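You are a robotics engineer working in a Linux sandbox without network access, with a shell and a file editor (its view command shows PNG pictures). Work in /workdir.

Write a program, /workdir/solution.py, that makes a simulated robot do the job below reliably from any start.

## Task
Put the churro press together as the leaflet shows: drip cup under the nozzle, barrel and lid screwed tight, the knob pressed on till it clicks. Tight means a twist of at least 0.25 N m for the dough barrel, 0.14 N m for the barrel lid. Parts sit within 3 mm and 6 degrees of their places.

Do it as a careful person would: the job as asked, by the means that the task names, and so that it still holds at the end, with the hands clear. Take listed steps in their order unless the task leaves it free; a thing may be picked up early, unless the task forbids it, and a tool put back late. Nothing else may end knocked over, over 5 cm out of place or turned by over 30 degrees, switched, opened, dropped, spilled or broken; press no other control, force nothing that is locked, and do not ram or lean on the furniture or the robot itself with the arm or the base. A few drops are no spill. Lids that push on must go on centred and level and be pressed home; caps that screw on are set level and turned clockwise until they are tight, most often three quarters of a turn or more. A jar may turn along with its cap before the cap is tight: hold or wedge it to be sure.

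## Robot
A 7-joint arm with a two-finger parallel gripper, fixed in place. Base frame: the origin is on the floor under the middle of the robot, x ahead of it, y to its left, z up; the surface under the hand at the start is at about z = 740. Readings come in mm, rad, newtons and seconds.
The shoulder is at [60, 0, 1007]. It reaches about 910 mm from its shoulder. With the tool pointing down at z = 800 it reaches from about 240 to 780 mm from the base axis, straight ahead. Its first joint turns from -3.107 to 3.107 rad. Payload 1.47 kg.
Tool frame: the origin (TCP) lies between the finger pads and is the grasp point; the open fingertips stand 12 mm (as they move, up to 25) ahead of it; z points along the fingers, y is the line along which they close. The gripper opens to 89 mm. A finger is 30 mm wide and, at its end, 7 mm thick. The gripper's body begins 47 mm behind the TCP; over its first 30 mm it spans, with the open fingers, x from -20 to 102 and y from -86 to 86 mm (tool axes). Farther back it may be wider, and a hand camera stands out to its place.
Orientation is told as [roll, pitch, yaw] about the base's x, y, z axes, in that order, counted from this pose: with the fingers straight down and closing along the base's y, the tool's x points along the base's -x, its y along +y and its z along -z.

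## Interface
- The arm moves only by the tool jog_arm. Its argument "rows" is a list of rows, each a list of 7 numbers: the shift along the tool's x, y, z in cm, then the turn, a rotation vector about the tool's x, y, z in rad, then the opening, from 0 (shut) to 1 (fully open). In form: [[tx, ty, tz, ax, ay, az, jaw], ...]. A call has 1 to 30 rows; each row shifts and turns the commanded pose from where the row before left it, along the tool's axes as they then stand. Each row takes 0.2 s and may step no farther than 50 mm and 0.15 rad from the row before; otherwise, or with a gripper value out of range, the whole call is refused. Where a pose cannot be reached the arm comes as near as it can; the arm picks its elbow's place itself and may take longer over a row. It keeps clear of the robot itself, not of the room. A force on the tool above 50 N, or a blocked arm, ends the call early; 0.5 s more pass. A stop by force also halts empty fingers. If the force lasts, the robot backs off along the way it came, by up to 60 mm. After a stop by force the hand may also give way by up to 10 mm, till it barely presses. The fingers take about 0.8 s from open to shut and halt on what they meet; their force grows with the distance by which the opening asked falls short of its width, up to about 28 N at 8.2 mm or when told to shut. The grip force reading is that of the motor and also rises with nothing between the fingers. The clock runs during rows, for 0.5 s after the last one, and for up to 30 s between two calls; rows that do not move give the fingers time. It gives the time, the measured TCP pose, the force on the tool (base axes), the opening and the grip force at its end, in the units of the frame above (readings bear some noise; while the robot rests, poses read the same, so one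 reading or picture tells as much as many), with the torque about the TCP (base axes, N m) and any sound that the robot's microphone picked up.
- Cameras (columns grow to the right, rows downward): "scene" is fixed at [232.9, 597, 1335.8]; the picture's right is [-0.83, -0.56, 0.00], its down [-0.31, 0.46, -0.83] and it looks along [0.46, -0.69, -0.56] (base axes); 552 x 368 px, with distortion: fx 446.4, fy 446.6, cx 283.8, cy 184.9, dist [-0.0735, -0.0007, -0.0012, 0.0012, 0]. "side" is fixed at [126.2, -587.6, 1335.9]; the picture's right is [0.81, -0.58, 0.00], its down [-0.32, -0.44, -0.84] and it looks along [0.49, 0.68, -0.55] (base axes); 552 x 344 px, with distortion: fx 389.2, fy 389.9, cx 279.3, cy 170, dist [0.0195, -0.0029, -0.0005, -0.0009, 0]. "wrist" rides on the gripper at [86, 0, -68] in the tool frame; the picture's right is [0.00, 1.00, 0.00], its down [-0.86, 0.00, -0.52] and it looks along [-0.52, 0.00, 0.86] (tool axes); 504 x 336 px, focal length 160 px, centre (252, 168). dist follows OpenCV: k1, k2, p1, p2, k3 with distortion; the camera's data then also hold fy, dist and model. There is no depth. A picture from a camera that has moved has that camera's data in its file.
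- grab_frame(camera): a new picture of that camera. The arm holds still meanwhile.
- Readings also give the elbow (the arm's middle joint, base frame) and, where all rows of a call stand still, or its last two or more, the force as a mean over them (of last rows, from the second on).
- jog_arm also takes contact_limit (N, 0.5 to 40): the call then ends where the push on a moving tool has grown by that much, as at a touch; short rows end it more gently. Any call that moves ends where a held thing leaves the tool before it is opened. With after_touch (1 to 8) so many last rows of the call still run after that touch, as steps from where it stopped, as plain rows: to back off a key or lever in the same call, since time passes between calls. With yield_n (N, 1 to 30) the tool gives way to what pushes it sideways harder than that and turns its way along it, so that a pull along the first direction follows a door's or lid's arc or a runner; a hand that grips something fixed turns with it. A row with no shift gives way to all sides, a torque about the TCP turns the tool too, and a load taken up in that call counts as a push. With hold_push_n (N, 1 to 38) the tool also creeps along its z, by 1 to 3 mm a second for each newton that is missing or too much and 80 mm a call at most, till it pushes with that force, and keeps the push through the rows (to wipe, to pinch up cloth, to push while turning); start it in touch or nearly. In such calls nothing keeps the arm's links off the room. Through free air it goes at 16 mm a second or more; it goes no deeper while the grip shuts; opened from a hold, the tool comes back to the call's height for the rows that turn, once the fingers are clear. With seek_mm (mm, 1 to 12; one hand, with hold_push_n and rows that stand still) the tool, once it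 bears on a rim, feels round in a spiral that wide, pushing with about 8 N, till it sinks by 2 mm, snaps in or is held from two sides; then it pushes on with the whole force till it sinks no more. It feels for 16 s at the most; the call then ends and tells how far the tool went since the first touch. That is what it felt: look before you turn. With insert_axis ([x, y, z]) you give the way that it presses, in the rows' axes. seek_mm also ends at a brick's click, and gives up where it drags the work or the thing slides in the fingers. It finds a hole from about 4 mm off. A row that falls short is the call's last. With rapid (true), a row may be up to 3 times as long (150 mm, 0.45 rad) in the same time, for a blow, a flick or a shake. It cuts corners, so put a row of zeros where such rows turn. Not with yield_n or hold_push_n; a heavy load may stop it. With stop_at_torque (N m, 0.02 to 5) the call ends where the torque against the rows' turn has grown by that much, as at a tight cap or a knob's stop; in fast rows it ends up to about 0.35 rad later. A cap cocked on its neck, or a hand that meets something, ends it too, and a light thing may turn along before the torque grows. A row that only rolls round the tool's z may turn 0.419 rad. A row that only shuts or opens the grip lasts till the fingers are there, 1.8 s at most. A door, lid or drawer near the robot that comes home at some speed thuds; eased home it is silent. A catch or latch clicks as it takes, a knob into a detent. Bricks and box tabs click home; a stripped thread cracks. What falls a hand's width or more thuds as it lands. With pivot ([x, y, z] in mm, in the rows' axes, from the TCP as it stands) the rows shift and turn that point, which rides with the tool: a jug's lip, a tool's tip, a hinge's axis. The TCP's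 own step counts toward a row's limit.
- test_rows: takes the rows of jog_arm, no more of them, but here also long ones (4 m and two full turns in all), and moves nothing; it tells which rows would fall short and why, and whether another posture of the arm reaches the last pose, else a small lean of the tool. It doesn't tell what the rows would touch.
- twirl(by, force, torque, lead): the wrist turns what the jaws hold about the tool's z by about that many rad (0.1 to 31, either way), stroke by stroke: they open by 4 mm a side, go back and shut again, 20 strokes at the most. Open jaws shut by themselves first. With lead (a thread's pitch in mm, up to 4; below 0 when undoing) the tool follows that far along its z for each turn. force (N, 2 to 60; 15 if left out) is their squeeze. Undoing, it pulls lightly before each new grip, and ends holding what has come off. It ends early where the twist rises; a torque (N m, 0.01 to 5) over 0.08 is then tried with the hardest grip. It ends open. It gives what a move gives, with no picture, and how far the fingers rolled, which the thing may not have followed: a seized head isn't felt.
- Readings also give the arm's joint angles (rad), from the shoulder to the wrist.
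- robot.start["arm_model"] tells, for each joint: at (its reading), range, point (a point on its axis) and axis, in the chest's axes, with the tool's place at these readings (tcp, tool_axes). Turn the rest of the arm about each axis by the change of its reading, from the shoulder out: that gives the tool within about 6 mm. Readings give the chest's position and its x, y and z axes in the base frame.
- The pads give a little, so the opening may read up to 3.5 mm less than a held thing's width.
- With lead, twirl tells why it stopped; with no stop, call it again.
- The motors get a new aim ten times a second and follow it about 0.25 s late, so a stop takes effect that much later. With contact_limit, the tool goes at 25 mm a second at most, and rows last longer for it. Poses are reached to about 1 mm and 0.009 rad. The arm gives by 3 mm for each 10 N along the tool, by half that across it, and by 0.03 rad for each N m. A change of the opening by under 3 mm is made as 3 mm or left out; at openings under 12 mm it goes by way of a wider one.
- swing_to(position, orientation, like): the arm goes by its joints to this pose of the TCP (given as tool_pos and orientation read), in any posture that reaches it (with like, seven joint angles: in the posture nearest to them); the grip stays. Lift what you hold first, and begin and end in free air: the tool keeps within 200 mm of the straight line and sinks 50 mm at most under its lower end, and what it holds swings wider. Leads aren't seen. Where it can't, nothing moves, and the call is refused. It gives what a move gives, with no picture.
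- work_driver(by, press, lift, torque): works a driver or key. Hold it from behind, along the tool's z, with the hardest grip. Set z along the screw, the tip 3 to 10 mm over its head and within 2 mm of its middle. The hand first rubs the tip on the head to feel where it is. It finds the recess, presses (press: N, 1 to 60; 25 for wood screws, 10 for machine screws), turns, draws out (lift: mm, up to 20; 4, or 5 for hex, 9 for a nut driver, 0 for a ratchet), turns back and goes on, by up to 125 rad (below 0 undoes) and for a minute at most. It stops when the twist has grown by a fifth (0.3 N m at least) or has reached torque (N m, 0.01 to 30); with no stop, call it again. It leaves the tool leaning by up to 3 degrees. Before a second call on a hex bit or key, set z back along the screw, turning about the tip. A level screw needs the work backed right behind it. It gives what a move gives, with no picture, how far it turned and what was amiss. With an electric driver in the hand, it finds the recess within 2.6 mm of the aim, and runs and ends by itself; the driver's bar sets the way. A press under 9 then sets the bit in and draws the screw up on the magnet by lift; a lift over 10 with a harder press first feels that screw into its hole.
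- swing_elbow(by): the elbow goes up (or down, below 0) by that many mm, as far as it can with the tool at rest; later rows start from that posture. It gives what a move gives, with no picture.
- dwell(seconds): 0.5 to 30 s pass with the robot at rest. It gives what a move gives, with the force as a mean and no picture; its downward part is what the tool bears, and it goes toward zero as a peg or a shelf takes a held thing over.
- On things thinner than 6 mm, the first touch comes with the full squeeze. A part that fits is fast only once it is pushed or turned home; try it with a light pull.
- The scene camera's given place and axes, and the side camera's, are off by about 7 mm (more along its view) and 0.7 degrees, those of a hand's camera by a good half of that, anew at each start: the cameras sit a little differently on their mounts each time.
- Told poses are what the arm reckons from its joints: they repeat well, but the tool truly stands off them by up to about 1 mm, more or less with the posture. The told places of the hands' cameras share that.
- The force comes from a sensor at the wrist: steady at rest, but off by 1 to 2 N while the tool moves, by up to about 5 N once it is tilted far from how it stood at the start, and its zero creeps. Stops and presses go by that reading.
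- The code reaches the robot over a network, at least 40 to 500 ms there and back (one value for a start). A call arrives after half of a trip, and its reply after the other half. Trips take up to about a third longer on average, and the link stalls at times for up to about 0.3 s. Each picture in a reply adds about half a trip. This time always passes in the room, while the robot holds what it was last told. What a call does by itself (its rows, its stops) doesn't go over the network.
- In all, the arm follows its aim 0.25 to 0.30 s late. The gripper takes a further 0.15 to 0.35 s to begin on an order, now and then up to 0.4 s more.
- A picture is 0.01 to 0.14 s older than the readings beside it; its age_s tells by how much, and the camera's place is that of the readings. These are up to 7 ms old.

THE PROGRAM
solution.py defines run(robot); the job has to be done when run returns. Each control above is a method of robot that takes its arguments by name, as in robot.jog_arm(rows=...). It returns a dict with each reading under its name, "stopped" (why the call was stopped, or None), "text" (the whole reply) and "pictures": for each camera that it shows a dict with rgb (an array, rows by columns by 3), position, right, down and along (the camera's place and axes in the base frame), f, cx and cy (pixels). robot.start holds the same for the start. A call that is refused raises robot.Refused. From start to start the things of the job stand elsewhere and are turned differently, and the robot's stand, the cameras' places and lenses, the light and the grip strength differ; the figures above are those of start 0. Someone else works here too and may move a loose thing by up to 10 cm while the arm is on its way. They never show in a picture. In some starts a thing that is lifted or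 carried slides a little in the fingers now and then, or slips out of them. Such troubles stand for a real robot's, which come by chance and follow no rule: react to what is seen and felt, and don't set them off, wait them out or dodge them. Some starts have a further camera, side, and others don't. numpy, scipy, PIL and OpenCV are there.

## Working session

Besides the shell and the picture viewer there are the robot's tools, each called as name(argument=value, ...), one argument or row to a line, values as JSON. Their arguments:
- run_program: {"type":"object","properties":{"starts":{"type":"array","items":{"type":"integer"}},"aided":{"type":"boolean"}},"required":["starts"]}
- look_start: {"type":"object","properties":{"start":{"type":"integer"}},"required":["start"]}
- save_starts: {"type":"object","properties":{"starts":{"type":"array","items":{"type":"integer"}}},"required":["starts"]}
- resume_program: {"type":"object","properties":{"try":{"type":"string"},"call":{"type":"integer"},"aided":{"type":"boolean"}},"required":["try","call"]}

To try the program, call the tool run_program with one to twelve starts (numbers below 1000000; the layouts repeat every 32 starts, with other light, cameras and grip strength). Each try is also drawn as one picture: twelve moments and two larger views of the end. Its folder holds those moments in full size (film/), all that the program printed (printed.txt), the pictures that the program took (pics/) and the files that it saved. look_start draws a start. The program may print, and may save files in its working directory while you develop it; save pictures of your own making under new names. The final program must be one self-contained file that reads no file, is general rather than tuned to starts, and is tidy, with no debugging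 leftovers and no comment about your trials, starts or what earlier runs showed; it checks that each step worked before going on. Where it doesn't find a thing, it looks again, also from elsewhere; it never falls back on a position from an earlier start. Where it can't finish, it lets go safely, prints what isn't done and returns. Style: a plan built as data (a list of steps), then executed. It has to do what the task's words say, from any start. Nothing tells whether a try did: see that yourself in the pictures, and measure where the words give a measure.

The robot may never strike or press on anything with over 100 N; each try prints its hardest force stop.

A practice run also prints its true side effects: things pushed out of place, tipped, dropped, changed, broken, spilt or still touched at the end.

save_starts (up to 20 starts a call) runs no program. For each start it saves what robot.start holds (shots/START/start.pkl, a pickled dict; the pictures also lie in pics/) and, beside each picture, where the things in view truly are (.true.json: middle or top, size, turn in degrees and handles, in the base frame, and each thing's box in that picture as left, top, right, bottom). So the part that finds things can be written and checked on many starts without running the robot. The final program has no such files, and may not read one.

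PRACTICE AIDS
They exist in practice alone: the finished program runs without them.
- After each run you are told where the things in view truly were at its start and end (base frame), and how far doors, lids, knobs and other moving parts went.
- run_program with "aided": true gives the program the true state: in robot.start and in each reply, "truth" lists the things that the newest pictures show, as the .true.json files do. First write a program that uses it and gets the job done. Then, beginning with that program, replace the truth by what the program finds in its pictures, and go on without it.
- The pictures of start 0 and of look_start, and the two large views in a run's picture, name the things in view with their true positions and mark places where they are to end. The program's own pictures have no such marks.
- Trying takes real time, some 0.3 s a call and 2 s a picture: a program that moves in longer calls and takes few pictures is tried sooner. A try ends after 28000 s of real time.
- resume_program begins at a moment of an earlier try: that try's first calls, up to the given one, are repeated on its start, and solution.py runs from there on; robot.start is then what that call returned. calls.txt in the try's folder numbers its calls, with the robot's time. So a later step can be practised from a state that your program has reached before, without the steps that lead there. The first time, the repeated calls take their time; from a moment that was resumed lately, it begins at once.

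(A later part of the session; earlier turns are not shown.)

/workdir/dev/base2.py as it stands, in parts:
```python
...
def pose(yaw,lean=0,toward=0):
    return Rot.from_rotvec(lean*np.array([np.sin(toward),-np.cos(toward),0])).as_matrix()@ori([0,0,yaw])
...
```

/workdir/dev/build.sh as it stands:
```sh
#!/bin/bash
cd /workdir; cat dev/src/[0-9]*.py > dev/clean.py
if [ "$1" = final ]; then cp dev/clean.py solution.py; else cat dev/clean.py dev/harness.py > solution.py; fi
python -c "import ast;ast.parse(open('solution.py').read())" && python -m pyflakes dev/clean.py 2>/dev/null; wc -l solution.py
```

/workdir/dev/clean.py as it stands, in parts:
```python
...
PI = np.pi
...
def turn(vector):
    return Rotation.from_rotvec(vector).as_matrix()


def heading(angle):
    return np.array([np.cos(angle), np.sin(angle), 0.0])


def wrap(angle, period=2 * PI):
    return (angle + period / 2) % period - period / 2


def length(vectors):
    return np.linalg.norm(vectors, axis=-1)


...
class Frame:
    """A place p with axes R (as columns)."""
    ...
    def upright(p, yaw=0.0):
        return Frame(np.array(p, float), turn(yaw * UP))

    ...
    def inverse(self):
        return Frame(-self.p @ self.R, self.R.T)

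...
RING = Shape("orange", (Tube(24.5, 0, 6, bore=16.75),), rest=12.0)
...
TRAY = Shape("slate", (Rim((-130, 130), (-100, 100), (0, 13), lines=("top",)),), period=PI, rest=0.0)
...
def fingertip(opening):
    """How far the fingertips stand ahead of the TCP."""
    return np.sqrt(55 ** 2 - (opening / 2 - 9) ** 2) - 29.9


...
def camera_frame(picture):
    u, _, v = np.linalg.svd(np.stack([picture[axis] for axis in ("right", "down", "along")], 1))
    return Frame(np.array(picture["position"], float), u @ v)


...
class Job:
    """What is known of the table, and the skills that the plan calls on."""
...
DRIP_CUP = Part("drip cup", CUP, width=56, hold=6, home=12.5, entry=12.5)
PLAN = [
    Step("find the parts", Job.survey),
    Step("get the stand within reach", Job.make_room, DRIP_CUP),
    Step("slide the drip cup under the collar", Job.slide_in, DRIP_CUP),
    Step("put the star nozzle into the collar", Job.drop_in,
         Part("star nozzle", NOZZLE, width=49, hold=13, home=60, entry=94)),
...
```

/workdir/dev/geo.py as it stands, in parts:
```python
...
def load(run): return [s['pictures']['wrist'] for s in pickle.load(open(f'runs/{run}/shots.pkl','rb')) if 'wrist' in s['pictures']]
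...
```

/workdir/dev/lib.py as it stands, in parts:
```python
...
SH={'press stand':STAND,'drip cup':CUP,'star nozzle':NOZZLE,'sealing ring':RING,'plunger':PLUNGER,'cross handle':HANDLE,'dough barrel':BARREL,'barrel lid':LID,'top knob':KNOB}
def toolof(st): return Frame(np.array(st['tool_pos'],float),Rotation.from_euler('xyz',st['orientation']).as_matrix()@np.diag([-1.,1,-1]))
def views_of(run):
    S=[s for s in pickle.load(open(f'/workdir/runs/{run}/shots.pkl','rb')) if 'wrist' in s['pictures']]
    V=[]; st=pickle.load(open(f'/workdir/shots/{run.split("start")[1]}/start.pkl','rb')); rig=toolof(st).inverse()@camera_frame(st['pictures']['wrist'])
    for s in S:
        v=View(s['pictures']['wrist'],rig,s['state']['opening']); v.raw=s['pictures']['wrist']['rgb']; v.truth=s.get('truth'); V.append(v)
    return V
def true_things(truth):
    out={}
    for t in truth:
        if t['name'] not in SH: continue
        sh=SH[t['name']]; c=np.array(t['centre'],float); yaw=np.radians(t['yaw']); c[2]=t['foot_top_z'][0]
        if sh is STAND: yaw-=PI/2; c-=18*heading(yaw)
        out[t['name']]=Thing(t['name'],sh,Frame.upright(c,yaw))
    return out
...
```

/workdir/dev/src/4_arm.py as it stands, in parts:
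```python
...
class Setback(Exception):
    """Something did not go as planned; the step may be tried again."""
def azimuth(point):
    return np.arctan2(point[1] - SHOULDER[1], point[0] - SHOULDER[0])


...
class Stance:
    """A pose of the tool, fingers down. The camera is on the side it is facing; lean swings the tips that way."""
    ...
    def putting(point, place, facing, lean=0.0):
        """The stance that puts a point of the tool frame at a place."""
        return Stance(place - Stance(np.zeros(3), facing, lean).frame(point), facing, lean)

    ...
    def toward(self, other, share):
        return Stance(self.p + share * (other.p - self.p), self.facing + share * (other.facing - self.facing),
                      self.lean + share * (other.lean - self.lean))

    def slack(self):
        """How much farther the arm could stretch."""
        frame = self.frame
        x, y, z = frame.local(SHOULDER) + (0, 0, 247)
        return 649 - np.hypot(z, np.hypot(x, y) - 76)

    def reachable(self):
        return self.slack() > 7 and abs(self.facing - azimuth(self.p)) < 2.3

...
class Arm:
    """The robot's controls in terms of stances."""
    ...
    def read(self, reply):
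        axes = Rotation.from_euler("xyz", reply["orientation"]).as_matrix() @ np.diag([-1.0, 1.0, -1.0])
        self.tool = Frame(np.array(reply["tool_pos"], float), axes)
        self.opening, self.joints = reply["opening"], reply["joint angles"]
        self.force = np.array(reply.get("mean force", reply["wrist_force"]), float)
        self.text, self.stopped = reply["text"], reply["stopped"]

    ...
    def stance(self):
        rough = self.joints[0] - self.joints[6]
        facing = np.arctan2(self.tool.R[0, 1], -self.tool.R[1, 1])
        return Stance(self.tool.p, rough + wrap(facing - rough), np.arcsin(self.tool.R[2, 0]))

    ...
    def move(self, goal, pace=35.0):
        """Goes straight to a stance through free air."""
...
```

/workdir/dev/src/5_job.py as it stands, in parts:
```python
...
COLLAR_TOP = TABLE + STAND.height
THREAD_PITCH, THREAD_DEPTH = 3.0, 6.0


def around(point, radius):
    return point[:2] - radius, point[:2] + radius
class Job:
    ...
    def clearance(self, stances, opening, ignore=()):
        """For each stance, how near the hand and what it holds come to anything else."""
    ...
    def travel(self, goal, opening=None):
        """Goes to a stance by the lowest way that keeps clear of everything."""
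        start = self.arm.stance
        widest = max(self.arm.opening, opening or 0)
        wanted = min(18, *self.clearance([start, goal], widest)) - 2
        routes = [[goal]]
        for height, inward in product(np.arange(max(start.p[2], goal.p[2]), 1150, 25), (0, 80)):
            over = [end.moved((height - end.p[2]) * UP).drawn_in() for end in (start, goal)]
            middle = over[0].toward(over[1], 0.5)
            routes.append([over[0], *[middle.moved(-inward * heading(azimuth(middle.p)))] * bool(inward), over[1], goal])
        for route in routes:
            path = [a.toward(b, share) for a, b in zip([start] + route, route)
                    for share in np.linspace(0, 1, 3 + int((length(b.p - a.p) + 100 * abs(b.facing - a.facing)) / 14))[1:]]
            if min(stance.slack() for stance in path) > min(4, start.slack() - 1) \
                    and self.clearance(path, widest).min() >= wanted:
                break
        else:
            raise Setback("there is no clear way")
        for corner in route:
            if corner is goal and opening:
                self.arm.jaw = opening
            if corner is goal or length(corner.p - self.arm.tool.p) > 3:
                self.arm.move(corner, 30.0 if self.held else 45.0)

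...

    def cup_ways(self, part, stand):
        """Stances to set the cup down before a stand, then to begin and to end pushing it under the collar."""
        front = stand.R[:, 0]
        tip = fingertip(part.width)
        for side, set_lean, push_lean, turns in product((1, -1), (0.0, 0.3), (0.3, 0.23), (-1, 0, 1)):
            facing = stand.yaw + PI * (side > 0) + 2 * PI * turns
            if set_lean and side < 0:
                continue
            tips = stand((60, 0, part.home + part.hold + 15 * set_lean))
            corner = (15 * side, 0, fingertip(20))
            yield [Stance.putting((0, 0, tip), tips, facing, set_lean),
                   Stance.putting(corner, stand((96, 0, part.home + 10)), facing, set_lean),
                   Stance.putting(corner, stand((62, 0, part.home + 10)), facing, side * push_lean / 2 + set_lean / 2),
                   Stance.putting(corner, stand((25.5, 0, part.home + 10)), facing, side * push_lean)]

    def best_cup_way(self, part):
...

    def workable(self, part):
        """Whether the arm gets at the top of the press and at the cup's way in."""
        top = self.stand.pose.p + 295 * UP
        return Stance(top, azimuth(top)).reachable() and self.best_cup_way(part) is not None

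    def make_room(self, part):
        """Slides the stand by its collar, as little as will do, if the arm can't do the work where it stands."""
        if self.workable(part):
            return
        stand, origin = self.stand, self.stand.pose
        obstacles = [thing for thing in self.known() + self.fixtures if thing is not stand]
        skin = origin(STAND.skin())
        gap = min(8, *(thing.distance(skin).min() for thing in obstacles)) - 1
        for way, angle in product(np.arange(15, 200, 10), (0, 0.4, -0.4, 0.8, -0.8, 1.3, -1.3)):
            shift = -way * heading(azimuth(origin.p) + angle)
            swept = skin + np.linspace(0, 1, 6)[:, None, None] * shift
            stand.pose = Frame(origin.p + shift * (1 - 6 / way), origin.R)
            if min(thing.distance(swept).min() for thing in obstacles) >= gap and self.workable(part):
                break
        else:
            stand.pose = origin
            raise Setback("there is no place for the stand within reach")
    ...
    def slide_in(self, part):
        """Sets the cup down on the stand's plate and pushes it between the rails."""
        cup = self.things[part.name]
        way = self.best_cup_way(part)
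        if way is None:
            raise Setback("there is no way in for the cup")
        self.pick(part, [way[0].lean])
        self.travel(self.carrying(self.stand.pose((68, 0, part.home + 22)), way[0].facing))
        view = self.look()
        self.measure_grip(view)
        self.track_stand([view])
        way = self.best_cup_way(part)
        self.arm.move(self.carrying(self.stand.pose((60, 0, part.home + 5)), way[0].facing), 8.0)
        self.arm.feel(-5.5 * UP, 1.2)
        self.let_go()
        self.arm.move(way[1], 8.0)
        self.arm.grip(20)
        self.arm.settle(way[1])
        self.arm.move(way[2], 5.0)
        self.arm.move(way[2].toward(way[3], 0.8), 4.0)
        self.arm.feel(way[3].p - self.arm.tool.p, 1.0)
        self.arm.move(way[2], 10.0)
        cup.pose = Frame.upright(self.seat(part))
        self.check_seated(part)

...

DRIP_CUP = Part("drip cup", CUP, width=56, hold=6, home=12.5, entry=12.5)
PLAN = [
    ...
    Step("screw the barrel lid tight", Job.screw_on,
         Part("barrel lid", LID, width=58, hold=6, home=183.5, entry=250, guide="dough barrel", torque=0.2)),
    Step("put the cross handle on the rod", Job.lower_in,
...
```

```bash
cd /workdir && wc -l dev/src/* && cut -c1-210 runs/010_start1/log.txt | head -70
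```

```text
  201 dev/src/1_geometry.py
  105 dev/src/2_shapes.py
  224 dev/src/3_vision.py
  140 dev/src/4_arm.py
  513 dev/src/5_job.py
 1183 total
#1 swin0 {'position': [520.0, 0.0, 1020.0], 'orientation': [0, 0, 3.141592653589793], 'like': [0, 0, 0, 1.6, 0, 1.6, 0]} t4.0 [520.1, 0.2, 1019.4] [0.002, 0.002, -3.14] F[-0.2, 0.1, 0.0] o88.7 g0.1  
#2 jog_5  t5.9 [570.1, 190.5, 986.5] [-0.002, 0.333, 3.138] F[0.5, 0.2, 0.1] o88.7 g0.0  
#3 PIC 0
#4 jog_5  t8.6 [569.2, -1.6, 985.3] [0.003, 0.343, -3.142] F[0.0, 0.1, -0.3] o88.7 g0.0  
#5 PIC 1
#6 jog_5  t11.1 [570.0, -190.4, 983.8] [-0.009, 0.344, -3.142] F[0.2, -0.1, -0.1] o88.7 g0.0  
#7 PIC 2
== find 
     search stand ok 0.33/0.45 0.54/0.43 0.24/0.05 0.22/0.10 0.20/0.32 0.23/0.27 0.17/0.26 0.13/0.36 0.17/0.16 0.17/0.20 [653.1 -28.5 740. ] y179.9 tilt0.0  err[0.1 1.5 0. ] true[635.0, -30.0, 787.0] y-90 tilt0
     search dough barrel ok 0.64/0.82 0.24/0.44 0.19/0.46 0.20/0.45 0.18/0.48 [705.2 251.3 743.7] y0.0 tilt0.0  err[ 0.2  1.3 -0.3] true[705.0, 250.0, 799.0] y-90 tilt0
     search cross handle ok 0.77/0.75 0.47/0.51 0.44/0.49 0.21/0.20 0.14/0.19 [ 659.8 -269.3  742.3] y-90.0 tilt0.0  err[-0.2  0.7 -1.7] true[660.0, -270.0, 753.0] y-90 tilt0
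     search barrel lid ok 0.70/0.70 0.19/0.38 [ 569.  -310.4  743.3] y0.0 tilt0.0  err[-1.   1.6 -0.2] true[570.0, -312.0, 753.0] y-90 tilt0
     search drip cup ok 0.56/0.36 0.39/0.06 0.21/0.36 0.20/0.15 0.20/0.34 [ 569.3 -222.6  743.8] y0.0 tilt0.0  err[-0.7  2.4 -0.2] true[570.0, -225.0, 753.0] y-90 tilt0
     search star nozzle ok 0.70/0.59 0.72/0.09 0.18/0.27 0.26/0.00 [584.7 256.4 744.1] y0.0 tilt0.0  err[-0.3  1.4  0.1] true[585.0, 255.0, 753.0] y-90 tilt0
     search sealing ring ok 0.73/0.64 0.31/0.00 [584.8 169.4 752.4] y0.0 tilt0.0  err[-0.2  1.4  0.4] true[585.0, 168.0, 755.0] y-90 tilt0
     search top knob ok 0.57/0.33 0.44/0.33 0.11/0.02 [ 726.3 -268.3  744. ] y0.0 tilt0.0  err[-0.7  1.7 -0. ] true[727.0, -270.0, 756.0] y-90 tilt0
     search plunger ok 0.65/0.52 0.27/0.46 [705.1 166.1 744.9] y0.0 tilt0.0  err[0.1 1.1 0.9] true[705.0, 165.0, 827.0] y-90 tilt0
#8 jog_14  t27.4 [654.2, -54.8, 885.8] [0.002, 0.009, 1.594] F[0.1, 0.0, 0.0] o88.7 g0.1  
#9 PIC 3
#10 jog_13  t31.6 [678.0, -30.8, 886.0] [-0.002, 0.003, 3.088] F[0.2, 0.1, -0.2] o88.7 g0.0  
#11 PIC 4
#12 jog_13  t35.8 [655.0, -4.8, 885.9] [0.003, 0.0, -1.684] F[0.1, 0.3, 0.0] o88.7 g0.1  
#13 PIC 5
     confirm stand ok 0.53/0.61 [653.6 -28.8 740. ] y179.5 tilt0.0 d[0.3 0.2 0. ] err[0.6 1.3 0. ] true[635.0, -30.0, 787.0] y-90 tilt0
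== pick drip cup
#14 jog_10  t39.7 [563.5, -226.3, 945.0] [-0.009, 0.3, -2.754] F[-0.2, 0.1, 0.0] o78.1 g0.1  
#15 PIC 6
     confirm drip cup ok 0.73/0.38 [ 569.2 -224.7  744.6] y0.0 tilt0.0 d[-0.6 -1.5  0.4] err[-0.8  0.3  0.6] true[570.0, -225.0, 753.0] y-90 tilt0
     confirm barrel lid ok 0.71/0.70 [ 568.8 -311.4  743.9] y0.0 tilt0.0 d[-0.9 -0.5 -0.3] err[-1.2  0.6  0.4] true[570.0, -312.0, 753.0] y-90 tilt0
     confirm cross handle ok 0.69/0.75 [ 659.7 -269.9  742.6] y-89.8 tilt0.0 d[-0.8  0.3  0. ] err[-0.3  0.1 -1.4] true[660.0, -270.0, 753.0] y-90 tilt0
     confirm top knob ok 0.49/0.31 [ 726.6 -269.5  744.3] y0.0 tilt0.0 d[-1.   0.  -0.2] err[-0.4  0.5  0.3] true[727.0, -270.0, 756.0] y-90 tilt0
#16 jog_4  t42.5 [562.4, -226.4, 801.3] [0.007, 0.3, -2.955] F[-0.2, -0.1, -0.2] o78.1 g0.1  
#17 PIC 7
     confirm drip cup ok 0.82/0.31 [ 570.6 -224.1  745.5] y0.0 tilt0.0 d[1.4 0.7 0.9] err[0.6 0.9 1.5] true[570.0, -225.0, 753.0] y-90 tilt0
#18 jog_2  t44.4 [563.8, -226.3, 802.7] [0.009, 0.3, -2.953] F[0.1, 0.1, -0.2] o78.1 g0.0  
#19 jog_2  t45.7 [564.4, -225.0, 802.5] [0.0, 0.297, -2.965] F[0.1, 0.2, 0.0] o78.1 g0.0  
#20 jog_7 {'contact_limit': 5.0} t48.0 [564.5, -225.4, 776.9] [-0.002, 0.297, -2.965] F[0.0, 0.1, 0.0] o78.1 g0.0  
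#21 jog_2  t49.3 [564.4, -225.5, 777.0] [-0.003, 0.306, -2.957] F[0.0, 0.2, 0.0] o78.1 g0.0  
#22 jog_1  t51.5 [564.4, -225.5, 777.2] [-0.003, 0.306, -2.957] F[-0.03, 0.07, 0.12] o54.7 g27.7  
#23 jog_3  t53.0 [564.1, -225.3, 801.8] [-0.003, 0.306, -2.957] F[-0.1, 0.2, -0.3] o54.7 g27.6  
#24 PIC 8
     confirm drip cup ok 0.70/0.26 [ 571.1 -223.8  769.8] y-0.0 tilt0.5 d[-0.1 -0.1 -0.4] err[1.1 1.2 0.8] true[570.0, -225.0, 778.0] y-90 tilt0
#25 jog_7  t56.0 [578.4, -29.6, 805.3] [0.004, 0.309, 3.14] F[-0.2, 0.0, -0.1] o54.7 g27.7  
#26 PIC 9
     confirm drip cup ok 0.79/0.22 [584.5 -29.1 773.1] y-10.8 tilt0.5 d[-0.1 -0.  -0.5] err[0.5 0.9 1.1] true[584.0, -30.0, 781.0] y-101 tilt0
     confirm stand ok 0.47/0.57 [653.4 -28.9 740. ] y-180.0 tilt0.0 d[0.  0.4 0. ] err[0.4 1.1 0. ] true[635.0, -30.0, 787.0] y-90 tilt0
Traceback (most recent call last):
  File "solution.py", line 1241, in run
    try: _run(r)
         ~~~~^^^
  File "solution.py", line 1180, in run
    step.skill(job, *[step.part] * bool(step.part))
    ~~~~~~~~~~^^^^^^^^^^^^^^^^^^^^^^^^^^^^^^^^^^^^^
  File "solution.py", line 1066, in slide_in
    self.arm.move(self.carrying(self.stand.pose((60, 0, part.home + 5)), way[0].facing), 8.0)
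                                                                         ~~~^^^
TypeError: 'NoneType' object is not subscriptable
```

```bash
cd /workdir && python - <<'E'
p='dev/src/5_job.py'; s=open(p).read()
a=s.index('    def cup_ways('); b=s.index('    def workable(')
s=s[:a]+'''    def cup_way(self, part, side, set_lean, push_lean):
        """Stances to set the cup down on the plate, then to push it in; side 1 has the camera toward the collar."""
        stand = self.stand.pose
        facing = azimuth(stand.p) + wrap(stand.yaw + PI * (side > 0) - azimuth(stand.p))
        tips = stand((60, 0, part.home + part.hold + 15 * set_lean))
        way = [Stance.putting((0, 0, fingertip(part.width)), tips, facing, set_lean)]
        for away, lean in ((96, set_lean), (62, (set_lean + side * push_lean) / 2), (25.5, side * push_lean)):
            way.append(Stance.putting((15 * side, 0, fingertip(20)), stand((away, 0, part.home + 10)), facing, lean))
        return way

    def cup_style(self, part):
        """The arguments of cup_way that leave the hand most room; None if none will do."""
        cup, rated = self.things[part.name], []
        for style in ((1, 0.3, 0.3), (-1, 0.0, 0.3), (-1, 0.0, 0.23)):
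            way = self.cup_way(part, *style)
            if all(stance.reachable() for stance in way):
                tight = min(*self.clearance(way[:1], part.width + 12, [cup]), *self.clearance(way[1:], 20, [cup]))
                room = self.clearance(way, part.width, [self.stand, cup]).min()
                if tight > 1.5 and room > 6:
                    rated.append((tight + min(room, 15), style))
        return max(rated, default=(0, None))[1]

'''+s[b:]
s=s.replace("self.best_cup_way(part) is not None","self.cup_style(part) is not None")
s=s.replace('''        way = self.best_cup_way(part)
        if way is None:
            raise Setback("there is no way in for the cup")
''','''        style = self.cup_style(part)
        if style is None:
            raise Setback("there is no way in for the cup")
        way = self.cup_way(part, *style)
''').replace("        way = self.best_cup_way(part)\n","        way = self.cup_way(part, *style)\n")
open(p,'w').write(s)
E
dev/build.sh
```

```text
1243 solution.py
```

run_program(
  starts=[1],
  aided=true,
)

```text
start 1: the program ran to its end; ended at 37 s after 13 calls; force stops 0; side effects: none; picture: runs/011_start1/film.png
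truly, at the start (base frame, mm): press stand middle [635.0, -30.0, 787.0], turned -90.0 degrees; drip cup middle [570.0, -225.0, 753.0], turned -90.0 degrees; star nozzle middle [585.0, 255.0, 753.0], turned -90.0 degrees; sealing ring middle [585.0, 168.0, 755.0], turned -90.0 degrees; plunger middle [705.0, 165.0, 827.0], turned -90.0 degrees; cross handle middle [660.0, -270.0, 753.0], turned -90.0 degrees; dough barrel middle [705.0, 250.0, 799.0], turned -90.0 degrees; barrel lid middle [570.0, -312.0, 753.0], turned -90.0 degrees; top knob middle [727.0, -270.0, 756.0], turned -90.0 degrees; grey spares tray middle [645.0, -270.0, 746.0], turned -90.0 degrees
truly, at the end (base frame, mm): press stand middle [635.0, -30.0, 787.0], turned -90.0 degrees; drip cup middle [570.0, -225.0, 753.0], turned -90.0 degrees; star nozzle middle [585.0, 255.0, 753.0], turned -90.0 degrees; sealing ring middle [585.0, 168.0, 755.0], turned -90.0 degrees; plunger middle [705.0, 165.0, 827.0], turned -90.0 degrees; cross handle middle [660.0, -270.0, 753.0], turned -90.0 degrees; dough barrel middle [705.0, 250.0, 799.0], turned -90.0 degrees; barrel lid middle [570.0, -312.0, 753.0], turned -90.0 degrees; top knob middle [727.0, -270.0, 756.0], turned -90.0 degrees; churro press leaflet middle [905.0, 43.0, 873.0], turned -91.0 degrees; grey parts tray middle [645.0, 210.0, 746.0], turned -90.0 degrees; grey spares tray middle [645.0, -270.0, 746.0], turned -90.0 degrees
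Could not get the stand within reach: there is no place for the stand within reach
calls 13 pics 6 cpu 14
```

```bash
cd /workdir && cat > dev/mock.py <<'E'
# kinematic stand-in: checks the planning on all layouts, with true poses in place of vision
exec(open('/workdir/dev/lib.py').read())
def layout(s):
    T={}
    for f in glob.glob(f'/workdir/shots/{s}/pics/*.true.json'):
        for t in json.load(open(f))['things']: T[t['name']]=t
    return T
def complete(s):
    T=layout(s); N=layout(0)
    for k in (s+32,): 
        for n,t in layout(k).items(): T.setdefault(n,t)
    return T
class Mock:
    Refused=RuntimeError
    def __init__(s,k):
        s.start=pickle.load(open(f'/workdir/shots/{k}/start.pkl','rb')); s.T=toolof(s.start); s.rig=s.T.inverse()@camera_frame(s.start['pictures']['wrist']); s.o=88.7; s.n=0; s.width=0; s.t=0; s.f=0; s.slack=99
    def rep(s,**k):
        s.n+=1; f=np.arctan2(s.T.R[0,1],-s.T.R[1,1]); s.f+=wrap(f-s.f); az=azimuth(s.T.p)
        return {'tool_pos':s.T.p.tolist(),'orientation':Rotation.from_matrix(s.T.R@np.diag([-1.,1,-1])).as_euler('xyz').tolist(),'opening':s.o,'joint angles':[az,0,0,0,0,0,az-s.f],'wrist_force':[0,0,0],'text':'heard: snap','heard':'snap','stopped':None,**k}
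    def swing_to(s,position,**k): s.T=Stance(np.array(position),0).frame; return s.rep()
    def jog_arm(s,rows,**k):
        for r in rows:
            assert length(np.array(r[:3]))<=5 and length(np.array(r[3:6]))<=.15 and 0<=r[6]<=1,r
            s.T=s.T@Frame(np.array(r[:3])*10,turn(np.array(r[3:6]))); s.o=max(r[6]*88.7,s.width); s.t+=.2
        s.t+=.8; return s.rep()
    def twirl(s,**k): s.o=74; return s.rep(stopped='torque')
    def grab_frame(s,camera):
        c=s.T@s.rig; return {'pictures':{'wrist':{'rgb':np.zeros((336,504,3),'u1'),'position':c.p,'right':c.R[:,0],'down':c.R[:,1],'along':c.R[:,2],'f':160,'cx':252,'cy':168}}}
def mock_run(k,move=None,verbose=False,upto=99):
    T=complete(k); TT=true_things(T.values()); TT['stand']=TT.pop('press stand'); r=Mock(k); notes=[]
    if move: move(TT)
    job=Job(r,[s.part for s in PLAN if s.part]); S=job.sight
    def search(views,thing,others,area): thing.pose=TT[thing.name].pose; return True
    def guesses(views,shape,*a):
        if shape is TRAY: return [Frame.upright((*t['centre'][:2],740),np.radians(t['yaw']+90)) for n,t in T.items() if 'tray' in n]
        t=T['churro press leaflet']; y=np.radians(t['yaw']+90); return [Frame.upright(np.r_[t['centre'][:2],740]-98*heading(y),y)]
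    S.search=search; S.guesses=guesses; S.confirm=lambda *a,**k:True; S.fit=lambda *a,**k:None; S.find_mount=lambda v:None; S.merit=lambda *a:1
    ro=job.roomiest; cur=['']
    def roomiest(options,opening,ignore=()):
        st=ro(options,opening,ignore); c=job.clearance(st,opening,ignore).min()
        if len(st)==2:
            r.width=66 if job.stand in ignore else [p.width for p in job.parts if p.name==ignore[0].name][0]
            if job.stand not in ignore and ignore[0].shape is RING: r.width=0
        if c<12 or abs(st[0].lean)>.01 and 'cup' not in cur[0]: notes.append(f"{cur[0]}:{'pick' if len(st)==2 else 'at'} c{c:.0f} l{st[0].lean:.2f}")
        return st
    job.roomiest=roomiest; lg=job.let_go
    def let_go(*a,**k): lg(*a,**k); r.width=0
    job.let_go=let_go
    for step in PLAN[:upto]:
        cur[0]=step.part.name.split()[-1] if step.part else step.what.split()[0]
        try:
            if step.skill is Job.slide_in: notes.append(f"slid{length(job.stand.pose.p-TT['stand'].pose.p):.0f} {job.cup_style(step.part)}")
            step.skill(job,*[step.part]*bool(step.part))
        except Setback as e: notes.append(f'FAIL {step.what}: {e}'); break
    return job,r,list(dict.fromkeys(notes))
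if __name__=='__main__':
    for k in eval(sys.argv[1]):
        t0=time.time()
        try: job,r,notes=mock_run(k); print(k,f'n{r.n} t{r.t:.0f} cpu{time.time()-t0:.0f}',*notes,sep=' | ')
        except KeyError as e: print(k,'missing',e)
E
cat > dev/t.py <<'E'
__name__='x'; exec(open('/workdir/dev/mock.py').read())
for k in range(32): 
    T=complete(k)
    if len(T)<12: print(k,set(complete(1))-set(T),len(T))
job,r,n=mock_run(2,upto=1); cup=job.things['drip cup']
for style in ((1, 0.3, 0.3), (-1, 0.0, 0.3)):
    way=job.cup_way(DRIP_CUP,*style); print([s.reachable() for s in way],job.clearance(way[:1],68,[cup]),job.clearance(way[1:],20,[cup]),job.clearance(way,56,[cup,job.stand]))
E
python dev/t.py
```

```text
0 {'churro press leaflet', 'grey parts tray'} 10
2 {'churro press leaflet'} 11
3 {'churro press leaflet', 'grey spares tray'} 10
4 {'churro press leaflet'} 11
5 {'churro press leaflet', 'grey spares tray'} 10
6 {'churro press leaflet', 'grey spares tray'} 10
7 {'grey parts tray'} 11
8 {'churro press leaflet', 'grey parts tray'} 10
9 {'churro press leaflet', 'grey spares tray', 'grey parts tray'} 9
10 {'churro press leaflet', 'grey parts tray'} 10
11 {'churro press leaflet', 'grey parts tray'} 10
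12 {'churro press leaflet', 'grey parts tray'} 10
13 {'churro press leaflet', 'grey parts tray'} 10
14 {'churro press leaflet', 'grey spares tray', 'grey parts tray'} 9
15 {'churro press leaflet', 'grey spares tray', 'grey parts tray'} 9
16 {'churro press leaflet', 'grey parts tray'} 10
17 {'churro press leaflet', 'grey parts tray'} 10
18 {'churro press leaflet', 'grey parts tray'} 10
19 {'churro press leaflet', 'grey spares tray', 'grey parts tray'} 9
20 {'churro press leaflet', 'grey spares tray'} 10
21 {'churro press leaflet', 'grey spares tray'} 10
22 {'churro press leaflet', 'grey parts tray'} 10
23 {'churro press leaflet', 'grey parts tray'} 10
24 {'churro press leaflet', 'grey spares tray'} 10
25 {'churro press leaflet', 'grey spares tray'} 10
26 {'churro press leaflet', 'grey spares tray', 'grey parts tray'} 9
27 {'churro press leaflet'} 11
28 {'churro press leaflet', 'grey spares tray', 'grey parts tray'} 9
30 {'churro press leaflet', 'grey spares tray'} 10
31 {'churro press leaflet', 'grey spares tray'} 10Traceback (most recent call last):
  File "/workdir/dev/t.py", line 5, in <module>
    job,r,n=mock_run(2,upto=1); cup=job.things['drip cup']
            ~~~~~~~~^^^^^^^^^^
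  File "<string>", line 53, in mock_run
  File "/workdir/dev/src/5_job.py", line 305, in survey
    foot = self.sight.guesses(views, LEAFLET_FOOT, TABLE, ((650, -300), (950, 300)), 1)[0]
           ~~~~~~~~~~~~~~~~~~^^^^^^^^^^^^^^^^^^^^^^^^^^^^^^^^^^^^^^^^^^^^^^^^^^^^^^^^^^
  File "<string>", line 36, in guesses
KeyError: 'churro press leaflet'
```

```bash
cd /workdir && python - <<'E'
p='dev/mock.py'; s=open(p).read()
a=s.index('def complete'); b=s.index('class Mock')
s=s[:a]+'''def complete(s):
    T=layout(s)
    for n,t in layout(s+32).items(): T.setdefault(n,t)
    for tray,part,off in (('grey spares tray','cross handle',(-15,0,0)),('grey parts tray','dough barrel',(-60,-40,0))):
        t=T[part]; T.setdefault(tray,{'name':tray,'yaw':t['yaw'],'centre':Frame.upright(t['centre'],np.radians(t['yaw']+90))(off)})
    T.setdefault('churro press leaflet',{'name':'l','yaw':-90,'centre':[900,(T['grey spares tray']['centre'][1]+T['grey parts tray']['centre'][1])/2+30,873]})
    return T
'''+s[b:]
open(p,'w').write(s)
E
python dev/t.py
```

```text
[np.True_, np.True_, np.True_, np.True_] [8.57] [14.5   4.09  1.13] [40. 40. 40. 40.]
[np.False_, np.False_, np.False_, np.False_] [6.] [14.5   7.01  1.13] [40. 40. 40. 40.]
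```

```bash
cd /workdir && python - <<'E'
p='dev/src/5_job.py'; s=open(p).read()
s=s.replace("stand((away, 0, part.home + 10))","stand((away, 0, part.home + 13))")
open(p,'w').write(s)
E
(python dev/mock.py "range(0,32,2)" > dev/m0.txt 2>&1 &  python dev/mock.py "range(1,32,2)" > dev/m1.txt 2>&1; wait); sort -n dev/m0.txt dev/m1.txt | cut -c1-260
```

```text
0 | n176 t287 cpu12 | slid0 (1, 0.3, 0.3) | cup:pick c8 l0.30 | lid:pick c4 l0.00 | knob:pick c25 l0.12 | knob:at c40 l0.12
1 | n176 t287 cpu10 | slid0 (1, 0.3, 0.3) | cup:pick c8 l0.30 | lid:pick c4 l0.00 | knob:pick c25 l0.12 | knob:at c40 l0.12
2 | n176 t288 cpu10 | slid0 (1, 0.3, 0.3) | cup:pick c8 l0.30 | plunger:pick c40 l0.12 | plunger:at c40 l0.12 | lid:pick c3 l0.00 | knob:pick c24 l0.12 | knob:at c40 l0.12
3 | n174 t287 cpu11 | slid0 (1, 0.3, 0.3) | cup:pick c7 l0.30 | lid:pick c4 l0.00 | knob:pick c23 l0.24 | knob:at c40 l0.24
4 | n176 t287 cpu12 | slid0 (1, 0.3, 0.3) | cup:pick c8 l0.30 | lid:pick c3 l0.00
5 | n190 t427 cpu10 | slid0 (1, 0.3, 0.3) | cup:pick c8 l0.30 | barrel:pick c23 l0.12 | barrel:at c40 l0.12 | plunger:pick c40 l0.12 | plunger:at c40 l0.12 | lid:pick c3 l0.00
6 | n174 t288 cpu13 | slid0 (-1, 0.0, 0.3) | cup:pick c4 l0.00 | lid:pick c4 l0.00 | knob:pick c24 l0.12 | knob:at c40 l0.12
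7 | n14 t28 cpu2 | slid0 (-1, 0.0, 0.3) | cup:pick c3 l0.00 | FAIL slide the drip cup under the collar: there is no clear way
8 | n176 t288 cpu14 | slid0 (1, 0.3, 0.3) | cup:pick c8 l0.30 | lid:pick c3 l0.00 | knob:pick c24 l0.12 | knob:at c40 l0.12
9 | n20 t43 cpu2 | slid55 (-1, 0.0, 0.3) | cup:pick c3 l0.00 | FAIL slide the drip cup under the collar: there is no clear way
10 | n176 t288 cpu14 | slid0 (1, 0.3, 0.3) | cup:pick c8 l0.30 | lid:pick c4 l0.00 | knob:pick c25 l0.12 | knob:at c40 l0.12
11 | n176 t290 cpu10 | slid0 (1, 0.3, 0.3) | cup:pick c8 l0.30 | plunger:pick c40 l0.12 | plunger:at c40 l0.12 | lid:pick c4 l0.00 | knob:pick c25 l0.12 | knob:at c40 l0.12
12 | n176 t287 cpu14 | slid0 (1, 0.3, 0.3) | cup:pick c8 l0.30 | lid:pick c4 l0.00 | knob:pick c25 l0.12 | knob:at c40 l0.12
13 | n175 t286 cpu15 | slid0 (1, 0.3, 0.3) | cup:pick c8 l0.30 | plunger:pick c40 l0.12 | plunger:at c40 l0.12 | lid:pick c4 l0.00 | knob:pick c25 l0.12 | knob:at c40 l0.12
14 | n14 t27 cpu3 | slid0 (1, 0.3, 0.3) | cup:pick c7 l0.30 | FAIL slide the drip cup under the collar: there is no clear way
15 | n176 t287 cpu16 | slid0 (1, 0.3, 0.3) | cup:pick c8 l0.30 | lid:pick c3 l0.00 | knob:pick c25 l0.12 | knob:at c40 l0.12
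16 | n176 t286 cpu15 | slid0 (1, 0.3, 0.3) | cup:pick c8 l0.30 | lid:pick c4 l0.00 | knob:pick c25 l0.12 | knob:at c40 l0.12
17 | n173 t284 cpu16 | slid0 (1, 0.3, 0.3) | cup:pick c8 l0.30 | barrel:pick c23 l0.12 | barrel:at c40 l0.12 | lid:pick c4 l0.00
18 | n20 t37 cpu2 | slid15 (-1, 0.0, 0.3) | cup:pick c3 l0.00 | FAIL slide the drip cup under the collar: there is no clear way
19 | n176 t286 cpu15 | slid0 (1, 0.3, 0.3) | cup:pick c8 l0.30 | lid:pick c4 l0.00 | knob:pick c25 l0.12 | knob:at c40 l0.12
20 | n176 t287 cpu11 | slid0 (1, 0.3, 0.3) | cup:pick c8 l0.30 | barrel:pick c23 l0.12 | barrel:at c40 l0.12 | plunger:pick c40 l0.12 | plunger:at c40 l0.12 | lid:pick c3 l0.00
21 | n20 t45 cpu3 | slid65 (-1, 0.0, 0.3) | cup:pick c3 l0.00 | FAIL slide the drip cup under the collar: there is no clear way
22 | n177 t291 cpu12 | slid0 (1, 0.3, 0.3) | cup:pick c8 l0.30 | plunger:pick c40 l0.12 | plunger:at c40 l0.12 | lid:pick c4 l0.00 | knob:pick c25 l0.12 | knob:at c40 l0.12
23 | n20 t44 cpu2 | slid55 (-1, 0.0, 0.3) | cup:pick c3 l0.00 | FAIL slide the drip cup under the collar: there is no clear way
24 | n176 t286 cpu11 | slid0 (1, 0.3, 0.3) | cup:pick c8 l0.30 | lid:pick c4 l0.00 | knob:pick c25 l0.12 | knob:at c40 l0.12
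25 | n173 t287 cpu12 | slid0 (1, 0.3, 0.3) | cup:pick c8 l0.30 | lid:pick c4 l0.00 | knob:pick c25 l0.12 | knob:at c40 l0.12
26 | n174 t287 cpu10 | slid0 (1, 0.3, 0.3) | cup:pick c8 l0.30 | barrel:pick c23 l0.12 | barrel:at c40 l0.12 | lid:pick c3 l0.00
27 | n176 t290 cpu11 | slid0 (1, 0.3, 0.3) | cup:pick c8 l0.30 | lid:pick c4 l0.00 | knob:pick c25 l0.12 | knob:at c40 l0.12
28 | n189 t425 cpu10 | slid0 (1, 0.3, 0.3) | cup:pick c8 l0.30 | barrel:pick c22 l0.24 | barrel:at c40 l0.24 | plunger:pick c40 l0.12 | plunger:at c40 l0.12 | lid:pick c3 l0.00
29 | n182 t303 cpu10 | slid15 (1, 0.3, 0.3) | cup:pick c8 l0.30 | plunger:pick c40 l0.12 | plunger:at c40 l0.12 | lid:pick c3 l0.00 | knob:pick c24 l0.12 | knob:at c40 l0.12
30 | n176 t287 cpu15 | slid0 (1, 0.3, 0.3) | cup:pick c8 l0.30 | lid:pick c4 l0.00 | knob:pick c25 l0.12 | knob:at c40 l0.12
31 | n176 t291 cpu10 | slid0 (1, 0.3, 0.3) | cup:pick c8 l0.30 | plunger:pick c40 l0.12 | plunger:at c40 l0.12 | lid:pick c3 l0.00 | knob:pick c24 l0.12 | knob:at c40 l0.12
```

```bash
cd /workdir && cat > dev/t.py <<'E'
__name__='x'; exec(open('/workdir/dev/mock.py').read())
job,r,n=mock_run(21,upto=1); cup=job.things['drip cup']; job.stand.pose=Frame(job.stand.pose.p-(40,0,0),job.stand.pose.R)
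for l in (.2,.23,.26,.3):
    way=job.cup_way(DRIP_CUP,-1,0,l); print(l,np.array([s.slack() for s in way]),job.clearance(way[:1],68,[cup]),job.clearance(way[1:],20,[cup]),job.clearance(way,56,[cup,job.stand]))
import traceback
o=Arm.steps
def st(self,g,p):
    x=o(self,g,p)
    if len(x)>40: print(len(x),self.stance,g,[f.name for f in traceback.extract_stack()][-5:])
    return x
Arm.steps=st; mock_run(5)
E
python dev/t.py
```

```text
0.2 [64.63 13.25 19.52 28.09] [6.] [-2.43 11.    2.29] [34.31 -2.43 13.49 32.19]
0.23 [64.63 13.25 15.35 19.74] [6.] [-2.43 10.71  3.47] [34.31 -2.43 11.7  28.83]
0.26 [64.63 13.25 11.17 11.4 ] [6.] [-2.43  9.91  4.65] [34.31 -2.43  9.91 25.56]
0.3 [64.63 13.25  5.59  0.33] [6.] [-2.43  7.56  4.13] [34.31 -2.43  7.56 21.31]
53 Stance(p=array([ 624.  ,   48.  , 1044.06]), facing=np.float64(-4.71238898038469), lean=np.float64(4.440892098500626e-16)) Stance(p=array([ 624.  ,   48.  , 1044.06]), facing=np.float64(1.5707963267948966), lean=np.float64(4.089537891424472e-16)) ['lower_in', 'present', 'travel', 'move', 'st']
53 Stance(p=array([ 624.  ,   48.  , 1044.06]), facing=np.float64(-4.712388980384688), lean=np.float64(1.716978186922332e-15)) Stance(p=array([ 654.  ,   70.  , 1026.06]), facing=np.float64(1.5707963267948966), lean=np.float64(6.807926520095142e-16)) ['mock_run', 'lower_in', 'present', 'move', 'st']
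41 Stance(p=array([ 654.,   70., 1038.]), facing=np.float64(-4.712388980384694), lean=np.float64(-2.220446049250313e-16)) Stance(p=array([ 614.27,   65.32, 1038.  ]), facing=np.float64(0.117304095218804), lean=0.0) ['check_seated', 'overlook', 'travel', 'move', 'st']
53 Stance(p=array([ 614.27,   65.32, 1038.  ]), facing=np.float64(-6.165881211960777), lean=np.float64(0.0)) Stance(p=array([ 614.27,   65.32, 1038.  ]), facing=np.float64(0.117304095218804), lean=0.0) ['check_seated', 'overlook', 'travel', 'move', 'st']
51 Stance(p=array([ 614.27,   65.32, 1038.  ]), facing=np.float64(-6.165881211960782), lean=np.float64(-9.6902342067971e-16)) Stance(p=array([ 692.12, -161.11, 1038.  ]), facing=np.float64(-0.049559321716008076), lean=0.0) ['present', 'pick', 'travel', 'move', 'st']
53 Stance(p=array([ 692.12, -161.11, 1038.  ]), facing=np.float64(-6.332744628895595), lean=np.float64(1.1102230246251565e-15)) Stance(p=array([ 727., -170.,  945.]), facing=np.float64(-0.049559321716008076), lean=0.0) ['present', 'pick', 'travel', 'move', 'st']
53 Stance(p=array([ 727., -170.,  945.]), facing=np.float64(-6.332744628895595), lean=np.float64(-1.638953787263265e-17)) Stance(p=array([ 727.  , -170.  ,  806.95]), facing=np.float64(-0.049559321716008076), lean=0.0) ['present', 'pick', 'travel', 'move', 'st']
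54 Stance(p=array([ 688.24, -160.12, 1045.95]), facing=np.float64(-6.332744628895593), lean=np.float64(0.0)) Stance(p=array([ 632.15,   67.43, 1045.95]), facing=np.float64(0.117304095218804), lean=np.float64(2.0196327911948377e-16)) ['snap_on', 'present', 'travel', 'move', 'st']
53 Stance(p=array([ 632.15,   67.43, 1045.95]), facing=np.float64(-6.16588121196078), lean=np.float64(2.220446049250313e-16)) Stance(p=array([ 632.15,   67.43, 1045.95]), facing=np.float64(0.117304095218804), lean=np.float64(2.0196327911948377e-16)) ['snap_on', 'present', 'travel', 'move', 'st']
53 Stance(p=array([ 632.15,   67.43, 1045.95]), facing=np.float64(-6.165881211960784), lean=np.float64(4.294885343525688e-16)) Stance(p=array([ 654.  ,   70.  , 1027.95]), facing=np.float64(0.117304095218804), lean=np.float64(3.1750670808253326e-16)) ['mock_run', 'snap_on', 'present', 'move', 'st']
53 Stance(p=array([ 654.  ,   70.  , 1036.77]), facing=np.float64(-6.16588121196078), lean=np.float64(4.440892098500626e-16)) Stance(p=array([ 654.  ,   70.  , 1035.36]), facing=np.float64(0.117304095218804), lean=0.0) ['<module>', 'mock_run', 'snap_on', 'move', 'st']
53 Stance(p=array([ 654.  ,   70.  , 1042.36]), facing=np.float64(-6.165881211960782), lean=np.float64(0.0)) Stance(p=array([ 614.27,   65.32, 1054.  ]), facing=np.float64(0.117304095218804), lean=0.0) ['check_seated', 'overlook', 'travel', 'move', 'st']
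52 Stance(p=array([ 614.27,   65.32, 1054.  ]), facing=np.float64(-6.165881211960784), lean=np.float64(-2.4022300517280283e-16)) Stance(p=array([ 500.,    0., 1060.]), facing=0.0, lean=0.0) ['mock_run', 'withdraw', 'travel', 'move', 'st']
```

```bash
cd /workdir && python - <<'E'
p='dev/src/5_job.py'; s=open(p).read()
a=s.index('    def cup_way('); b=s.index('    def workable(')
s=s[:a]+'''    def cup_way(self, part, side, leans):
        """Stances to set the cup down on the plate, then to push it in; side 1 has the camera toward the collar."""
        stand = self.stand.pose
        facing = azimuth(stand.p) + wrap(stand.yaw + PI * (side > 0) - azimuth(stand.p))
        tips = stand((60, 0, part.home + part.hold + 15 * leans[0]))
        way = [Stance.putting((0, 0, fingertip(part.width)), tips, facing, leans[0])]
        for away, lean in zip((95, 58, 25.5), leans[1:]):
            way.append(Stance.putting((15 * side, 0, fingertip(20)), stand((away, 0, part.home + 13)), facing, lean))
        return way

    def cup_style(self, part):
        """The one of CUP_STYLES that leaves the hand most room; None if none will do."""
        cup, rated = self.things[part.name], []
        for style in CUP_STYLES:
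            way = self.cup_way(part, *style)
            if all(stance.reachable() for stance in way):
                tight = min(*self.clearance(way[:1], part.width + 12, [cup]), *self.clearance(way[1:], 20, [cup]))
                room = self.clearance(way, part.width + 12, [self.stand, cup]).min()
                if tight > 2.5 and room > 7:
                    rated.append((tight + min(room, 20), style))
        return max(rated, default=(0, None))[1]

'''+s[b:]
s=s.replace('''THREAD_PITCH, THREAD_DEPTH = 3.0, 6.0
''','''THREAD_PITCH, THREAD_DEPTH = 3.0, 6.0
# The hand has to lean to get under the collar: the side of the camera, and the leans along the cup's way.
CUP_STYLES = ((1, (0.3, 0.3, 0.3, 0.3)), (-1, (0.0, 0.15, -0.05, -0.27)), (-1, (0.0, 0.15, -0.05, -0.22)))
''')
s=s.replace("np.arange(15, 200, 10)","np.arange(15, 200, 5)").replace("self.stand.pose((68, 0, part.home + 22))","self.stand.pose((74, 0, part.home + 22))")
a=s.index('        for route in routes:'); b=s.index('        for corner in route:')
s=s[:a]+'''        room, route = -np.inf, None
        for option in routes:
            path = [a.toward(b, share) for a, b in zip([start] + option, option)
                    for share in np.linspace(0, 1, 3 + int((length(b.p - a.p) + 100 * abs(b.facing - a.facing)) / 14))[1:]]
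            if room < wanted and min(stance.slack() for stance in path) > min(4, start.slack() - 1):
                gap = self.clearance(path, widest).min()
                if gap > room + 1:
                    room, route = gap, option
        if room < min(wanted, 4):
            raise Setback("there is no clear way")
'''+s[b:]
s=s.replace("if gap > room + 1:","if gap > room + 1 or gap >= wanted:")
s=s.replace('width=56, hold=6','width=56, hold=8').replace('width=58, hold=6','width=58, hold=8')
open(p,'w').write(s)
p='dev/mock.py'; s=open(p).read()
s=s.replace("s.o=max(r[6]*88.7,s.width); s.t+=.2","s.o=max(r[6]*88.7,s.width); s.t+=.2; s.f+=wrap(np.arctan2(s.T.R[0,1],-s.T.R[1,1])-s.f)")
s=s.replace("if c<12 or abs(st[0].lean)>.01 and 'cup' not in cur[0]","if c<(12 if cur[0] not in('cup','lid') else 4)").replace("{job.cup_style(step.part)}","{(job.cup_style(step.part) or [0,[0]])[1][-1]}")
open(p,'w').write(s)
E
(python dev/mock.py "range(0,32,2)" > dev/m0.txt 2>&1 &  python dev/mock.py "range(1,32,2)" > dev/m1.txt 2>&1; wait); sort -n dev/m0.txt dev/m1.txt | cut -c1-260 | grep -v "slid0 0.3$"; dev/build.sh
```

```text
3 | n174 t286 cpu13 | slid0 -0.27
6 | n174 t287 cpu11 | slid0 -0.27
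7 | n176 t289 cpu13 | slid0 -0.27
9 | n184 t302 cpu13 | slid30 -0.22
14 | n176 t290 cpu18 | slid0 -0.27
17 | n173 t287 cpu13 | slid0 -0.27
18 | n178 t291 cpu14 | slid0 -0.27
21 | n185 t305 cpu12 | slid35 -0.22
23 | n185 t305 cpu14 | slid30 -0.22
25 | n173 t284 cpu10 | slid0 -0.27
26 | n174 t286 cpu11 | slid0 -0.27
29 | n182 t302 cpu10 | slid15 0.3
1247 solution.py
```

run_program(
  starts=[1],
  aided=true,
)

```text
start 1: the program ran to its end; ended at 106 s after 55 calls; force stops 0; side effects: none; picture: runs/012_start1/film.png
truly, at the start (base frame, mm): press stand middle [635.0, -30.0, 787.0], turned -90.0 degrees; drip cup middle [570.0, -225.0, 753.0], turned -90.0 degrees; star nozzle middle [585.0, 255.0, 753.0], turned -90.0 degrees; sealing ring middle [585.0, 168.0, 755.0], turned -90.0 degrees; plunger middle [705.0, 165.0, 827.0], turned -90.0 degrees; cross handle middle [660.0, -270.0, 753.0], turned -90.0 degrees; dough barrel middle [705.0, 250.0, 799.0], turned -90.0 degrees; barrel lid middle [570.0, -312.0, 753.0], turned -90.0 degrees; top knob middle [727.0, -270.0, 756.0], turned -90.0 degrees; grey spares tray middle [645.0, -270.0, 746.0], turned -90.0 degrees
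truly, at the end (base frame, mm): press stand middle [635.0, -30.0, 787.0], turned -90.0 degrees; drip cup middle [652.0, -30.0, 763.0], turned 34.0 degrees; star nozzle middle [585.0, 255.0, 753.0], turned -90.0 degrees; sealing ring middle [585.0, 168.0, 755.0], turned -90.0 degrees; plunger middle [705.0, 165.0, 827.0], turned -90.0 degrees; cross handle middle [660.0, -270.0, 753.0], turned -90.0 degrees; dough barrel middle [705.0, 250.0, 799.0], turned -90.0 degrees; barrel lid middle [570.0, -312.0, 753.0], turned -90.0 degrees; top knob middle [727.0, -270.0, 756.0], turned -90.0 degrees; grey parts tray middle [645.0, 210.0, 746.0], turned -90.0 degrees; grey spares tray middle [645.0, -270.0, 746.0], turned -90.0 degrees; churro press leaflet middle [905.0, 43.0, 873.0], turned -91.0 degrees
Could not slide the drip cup under the collar: the drip cup is not seated
calls 55 pics 11 cpu 13
```

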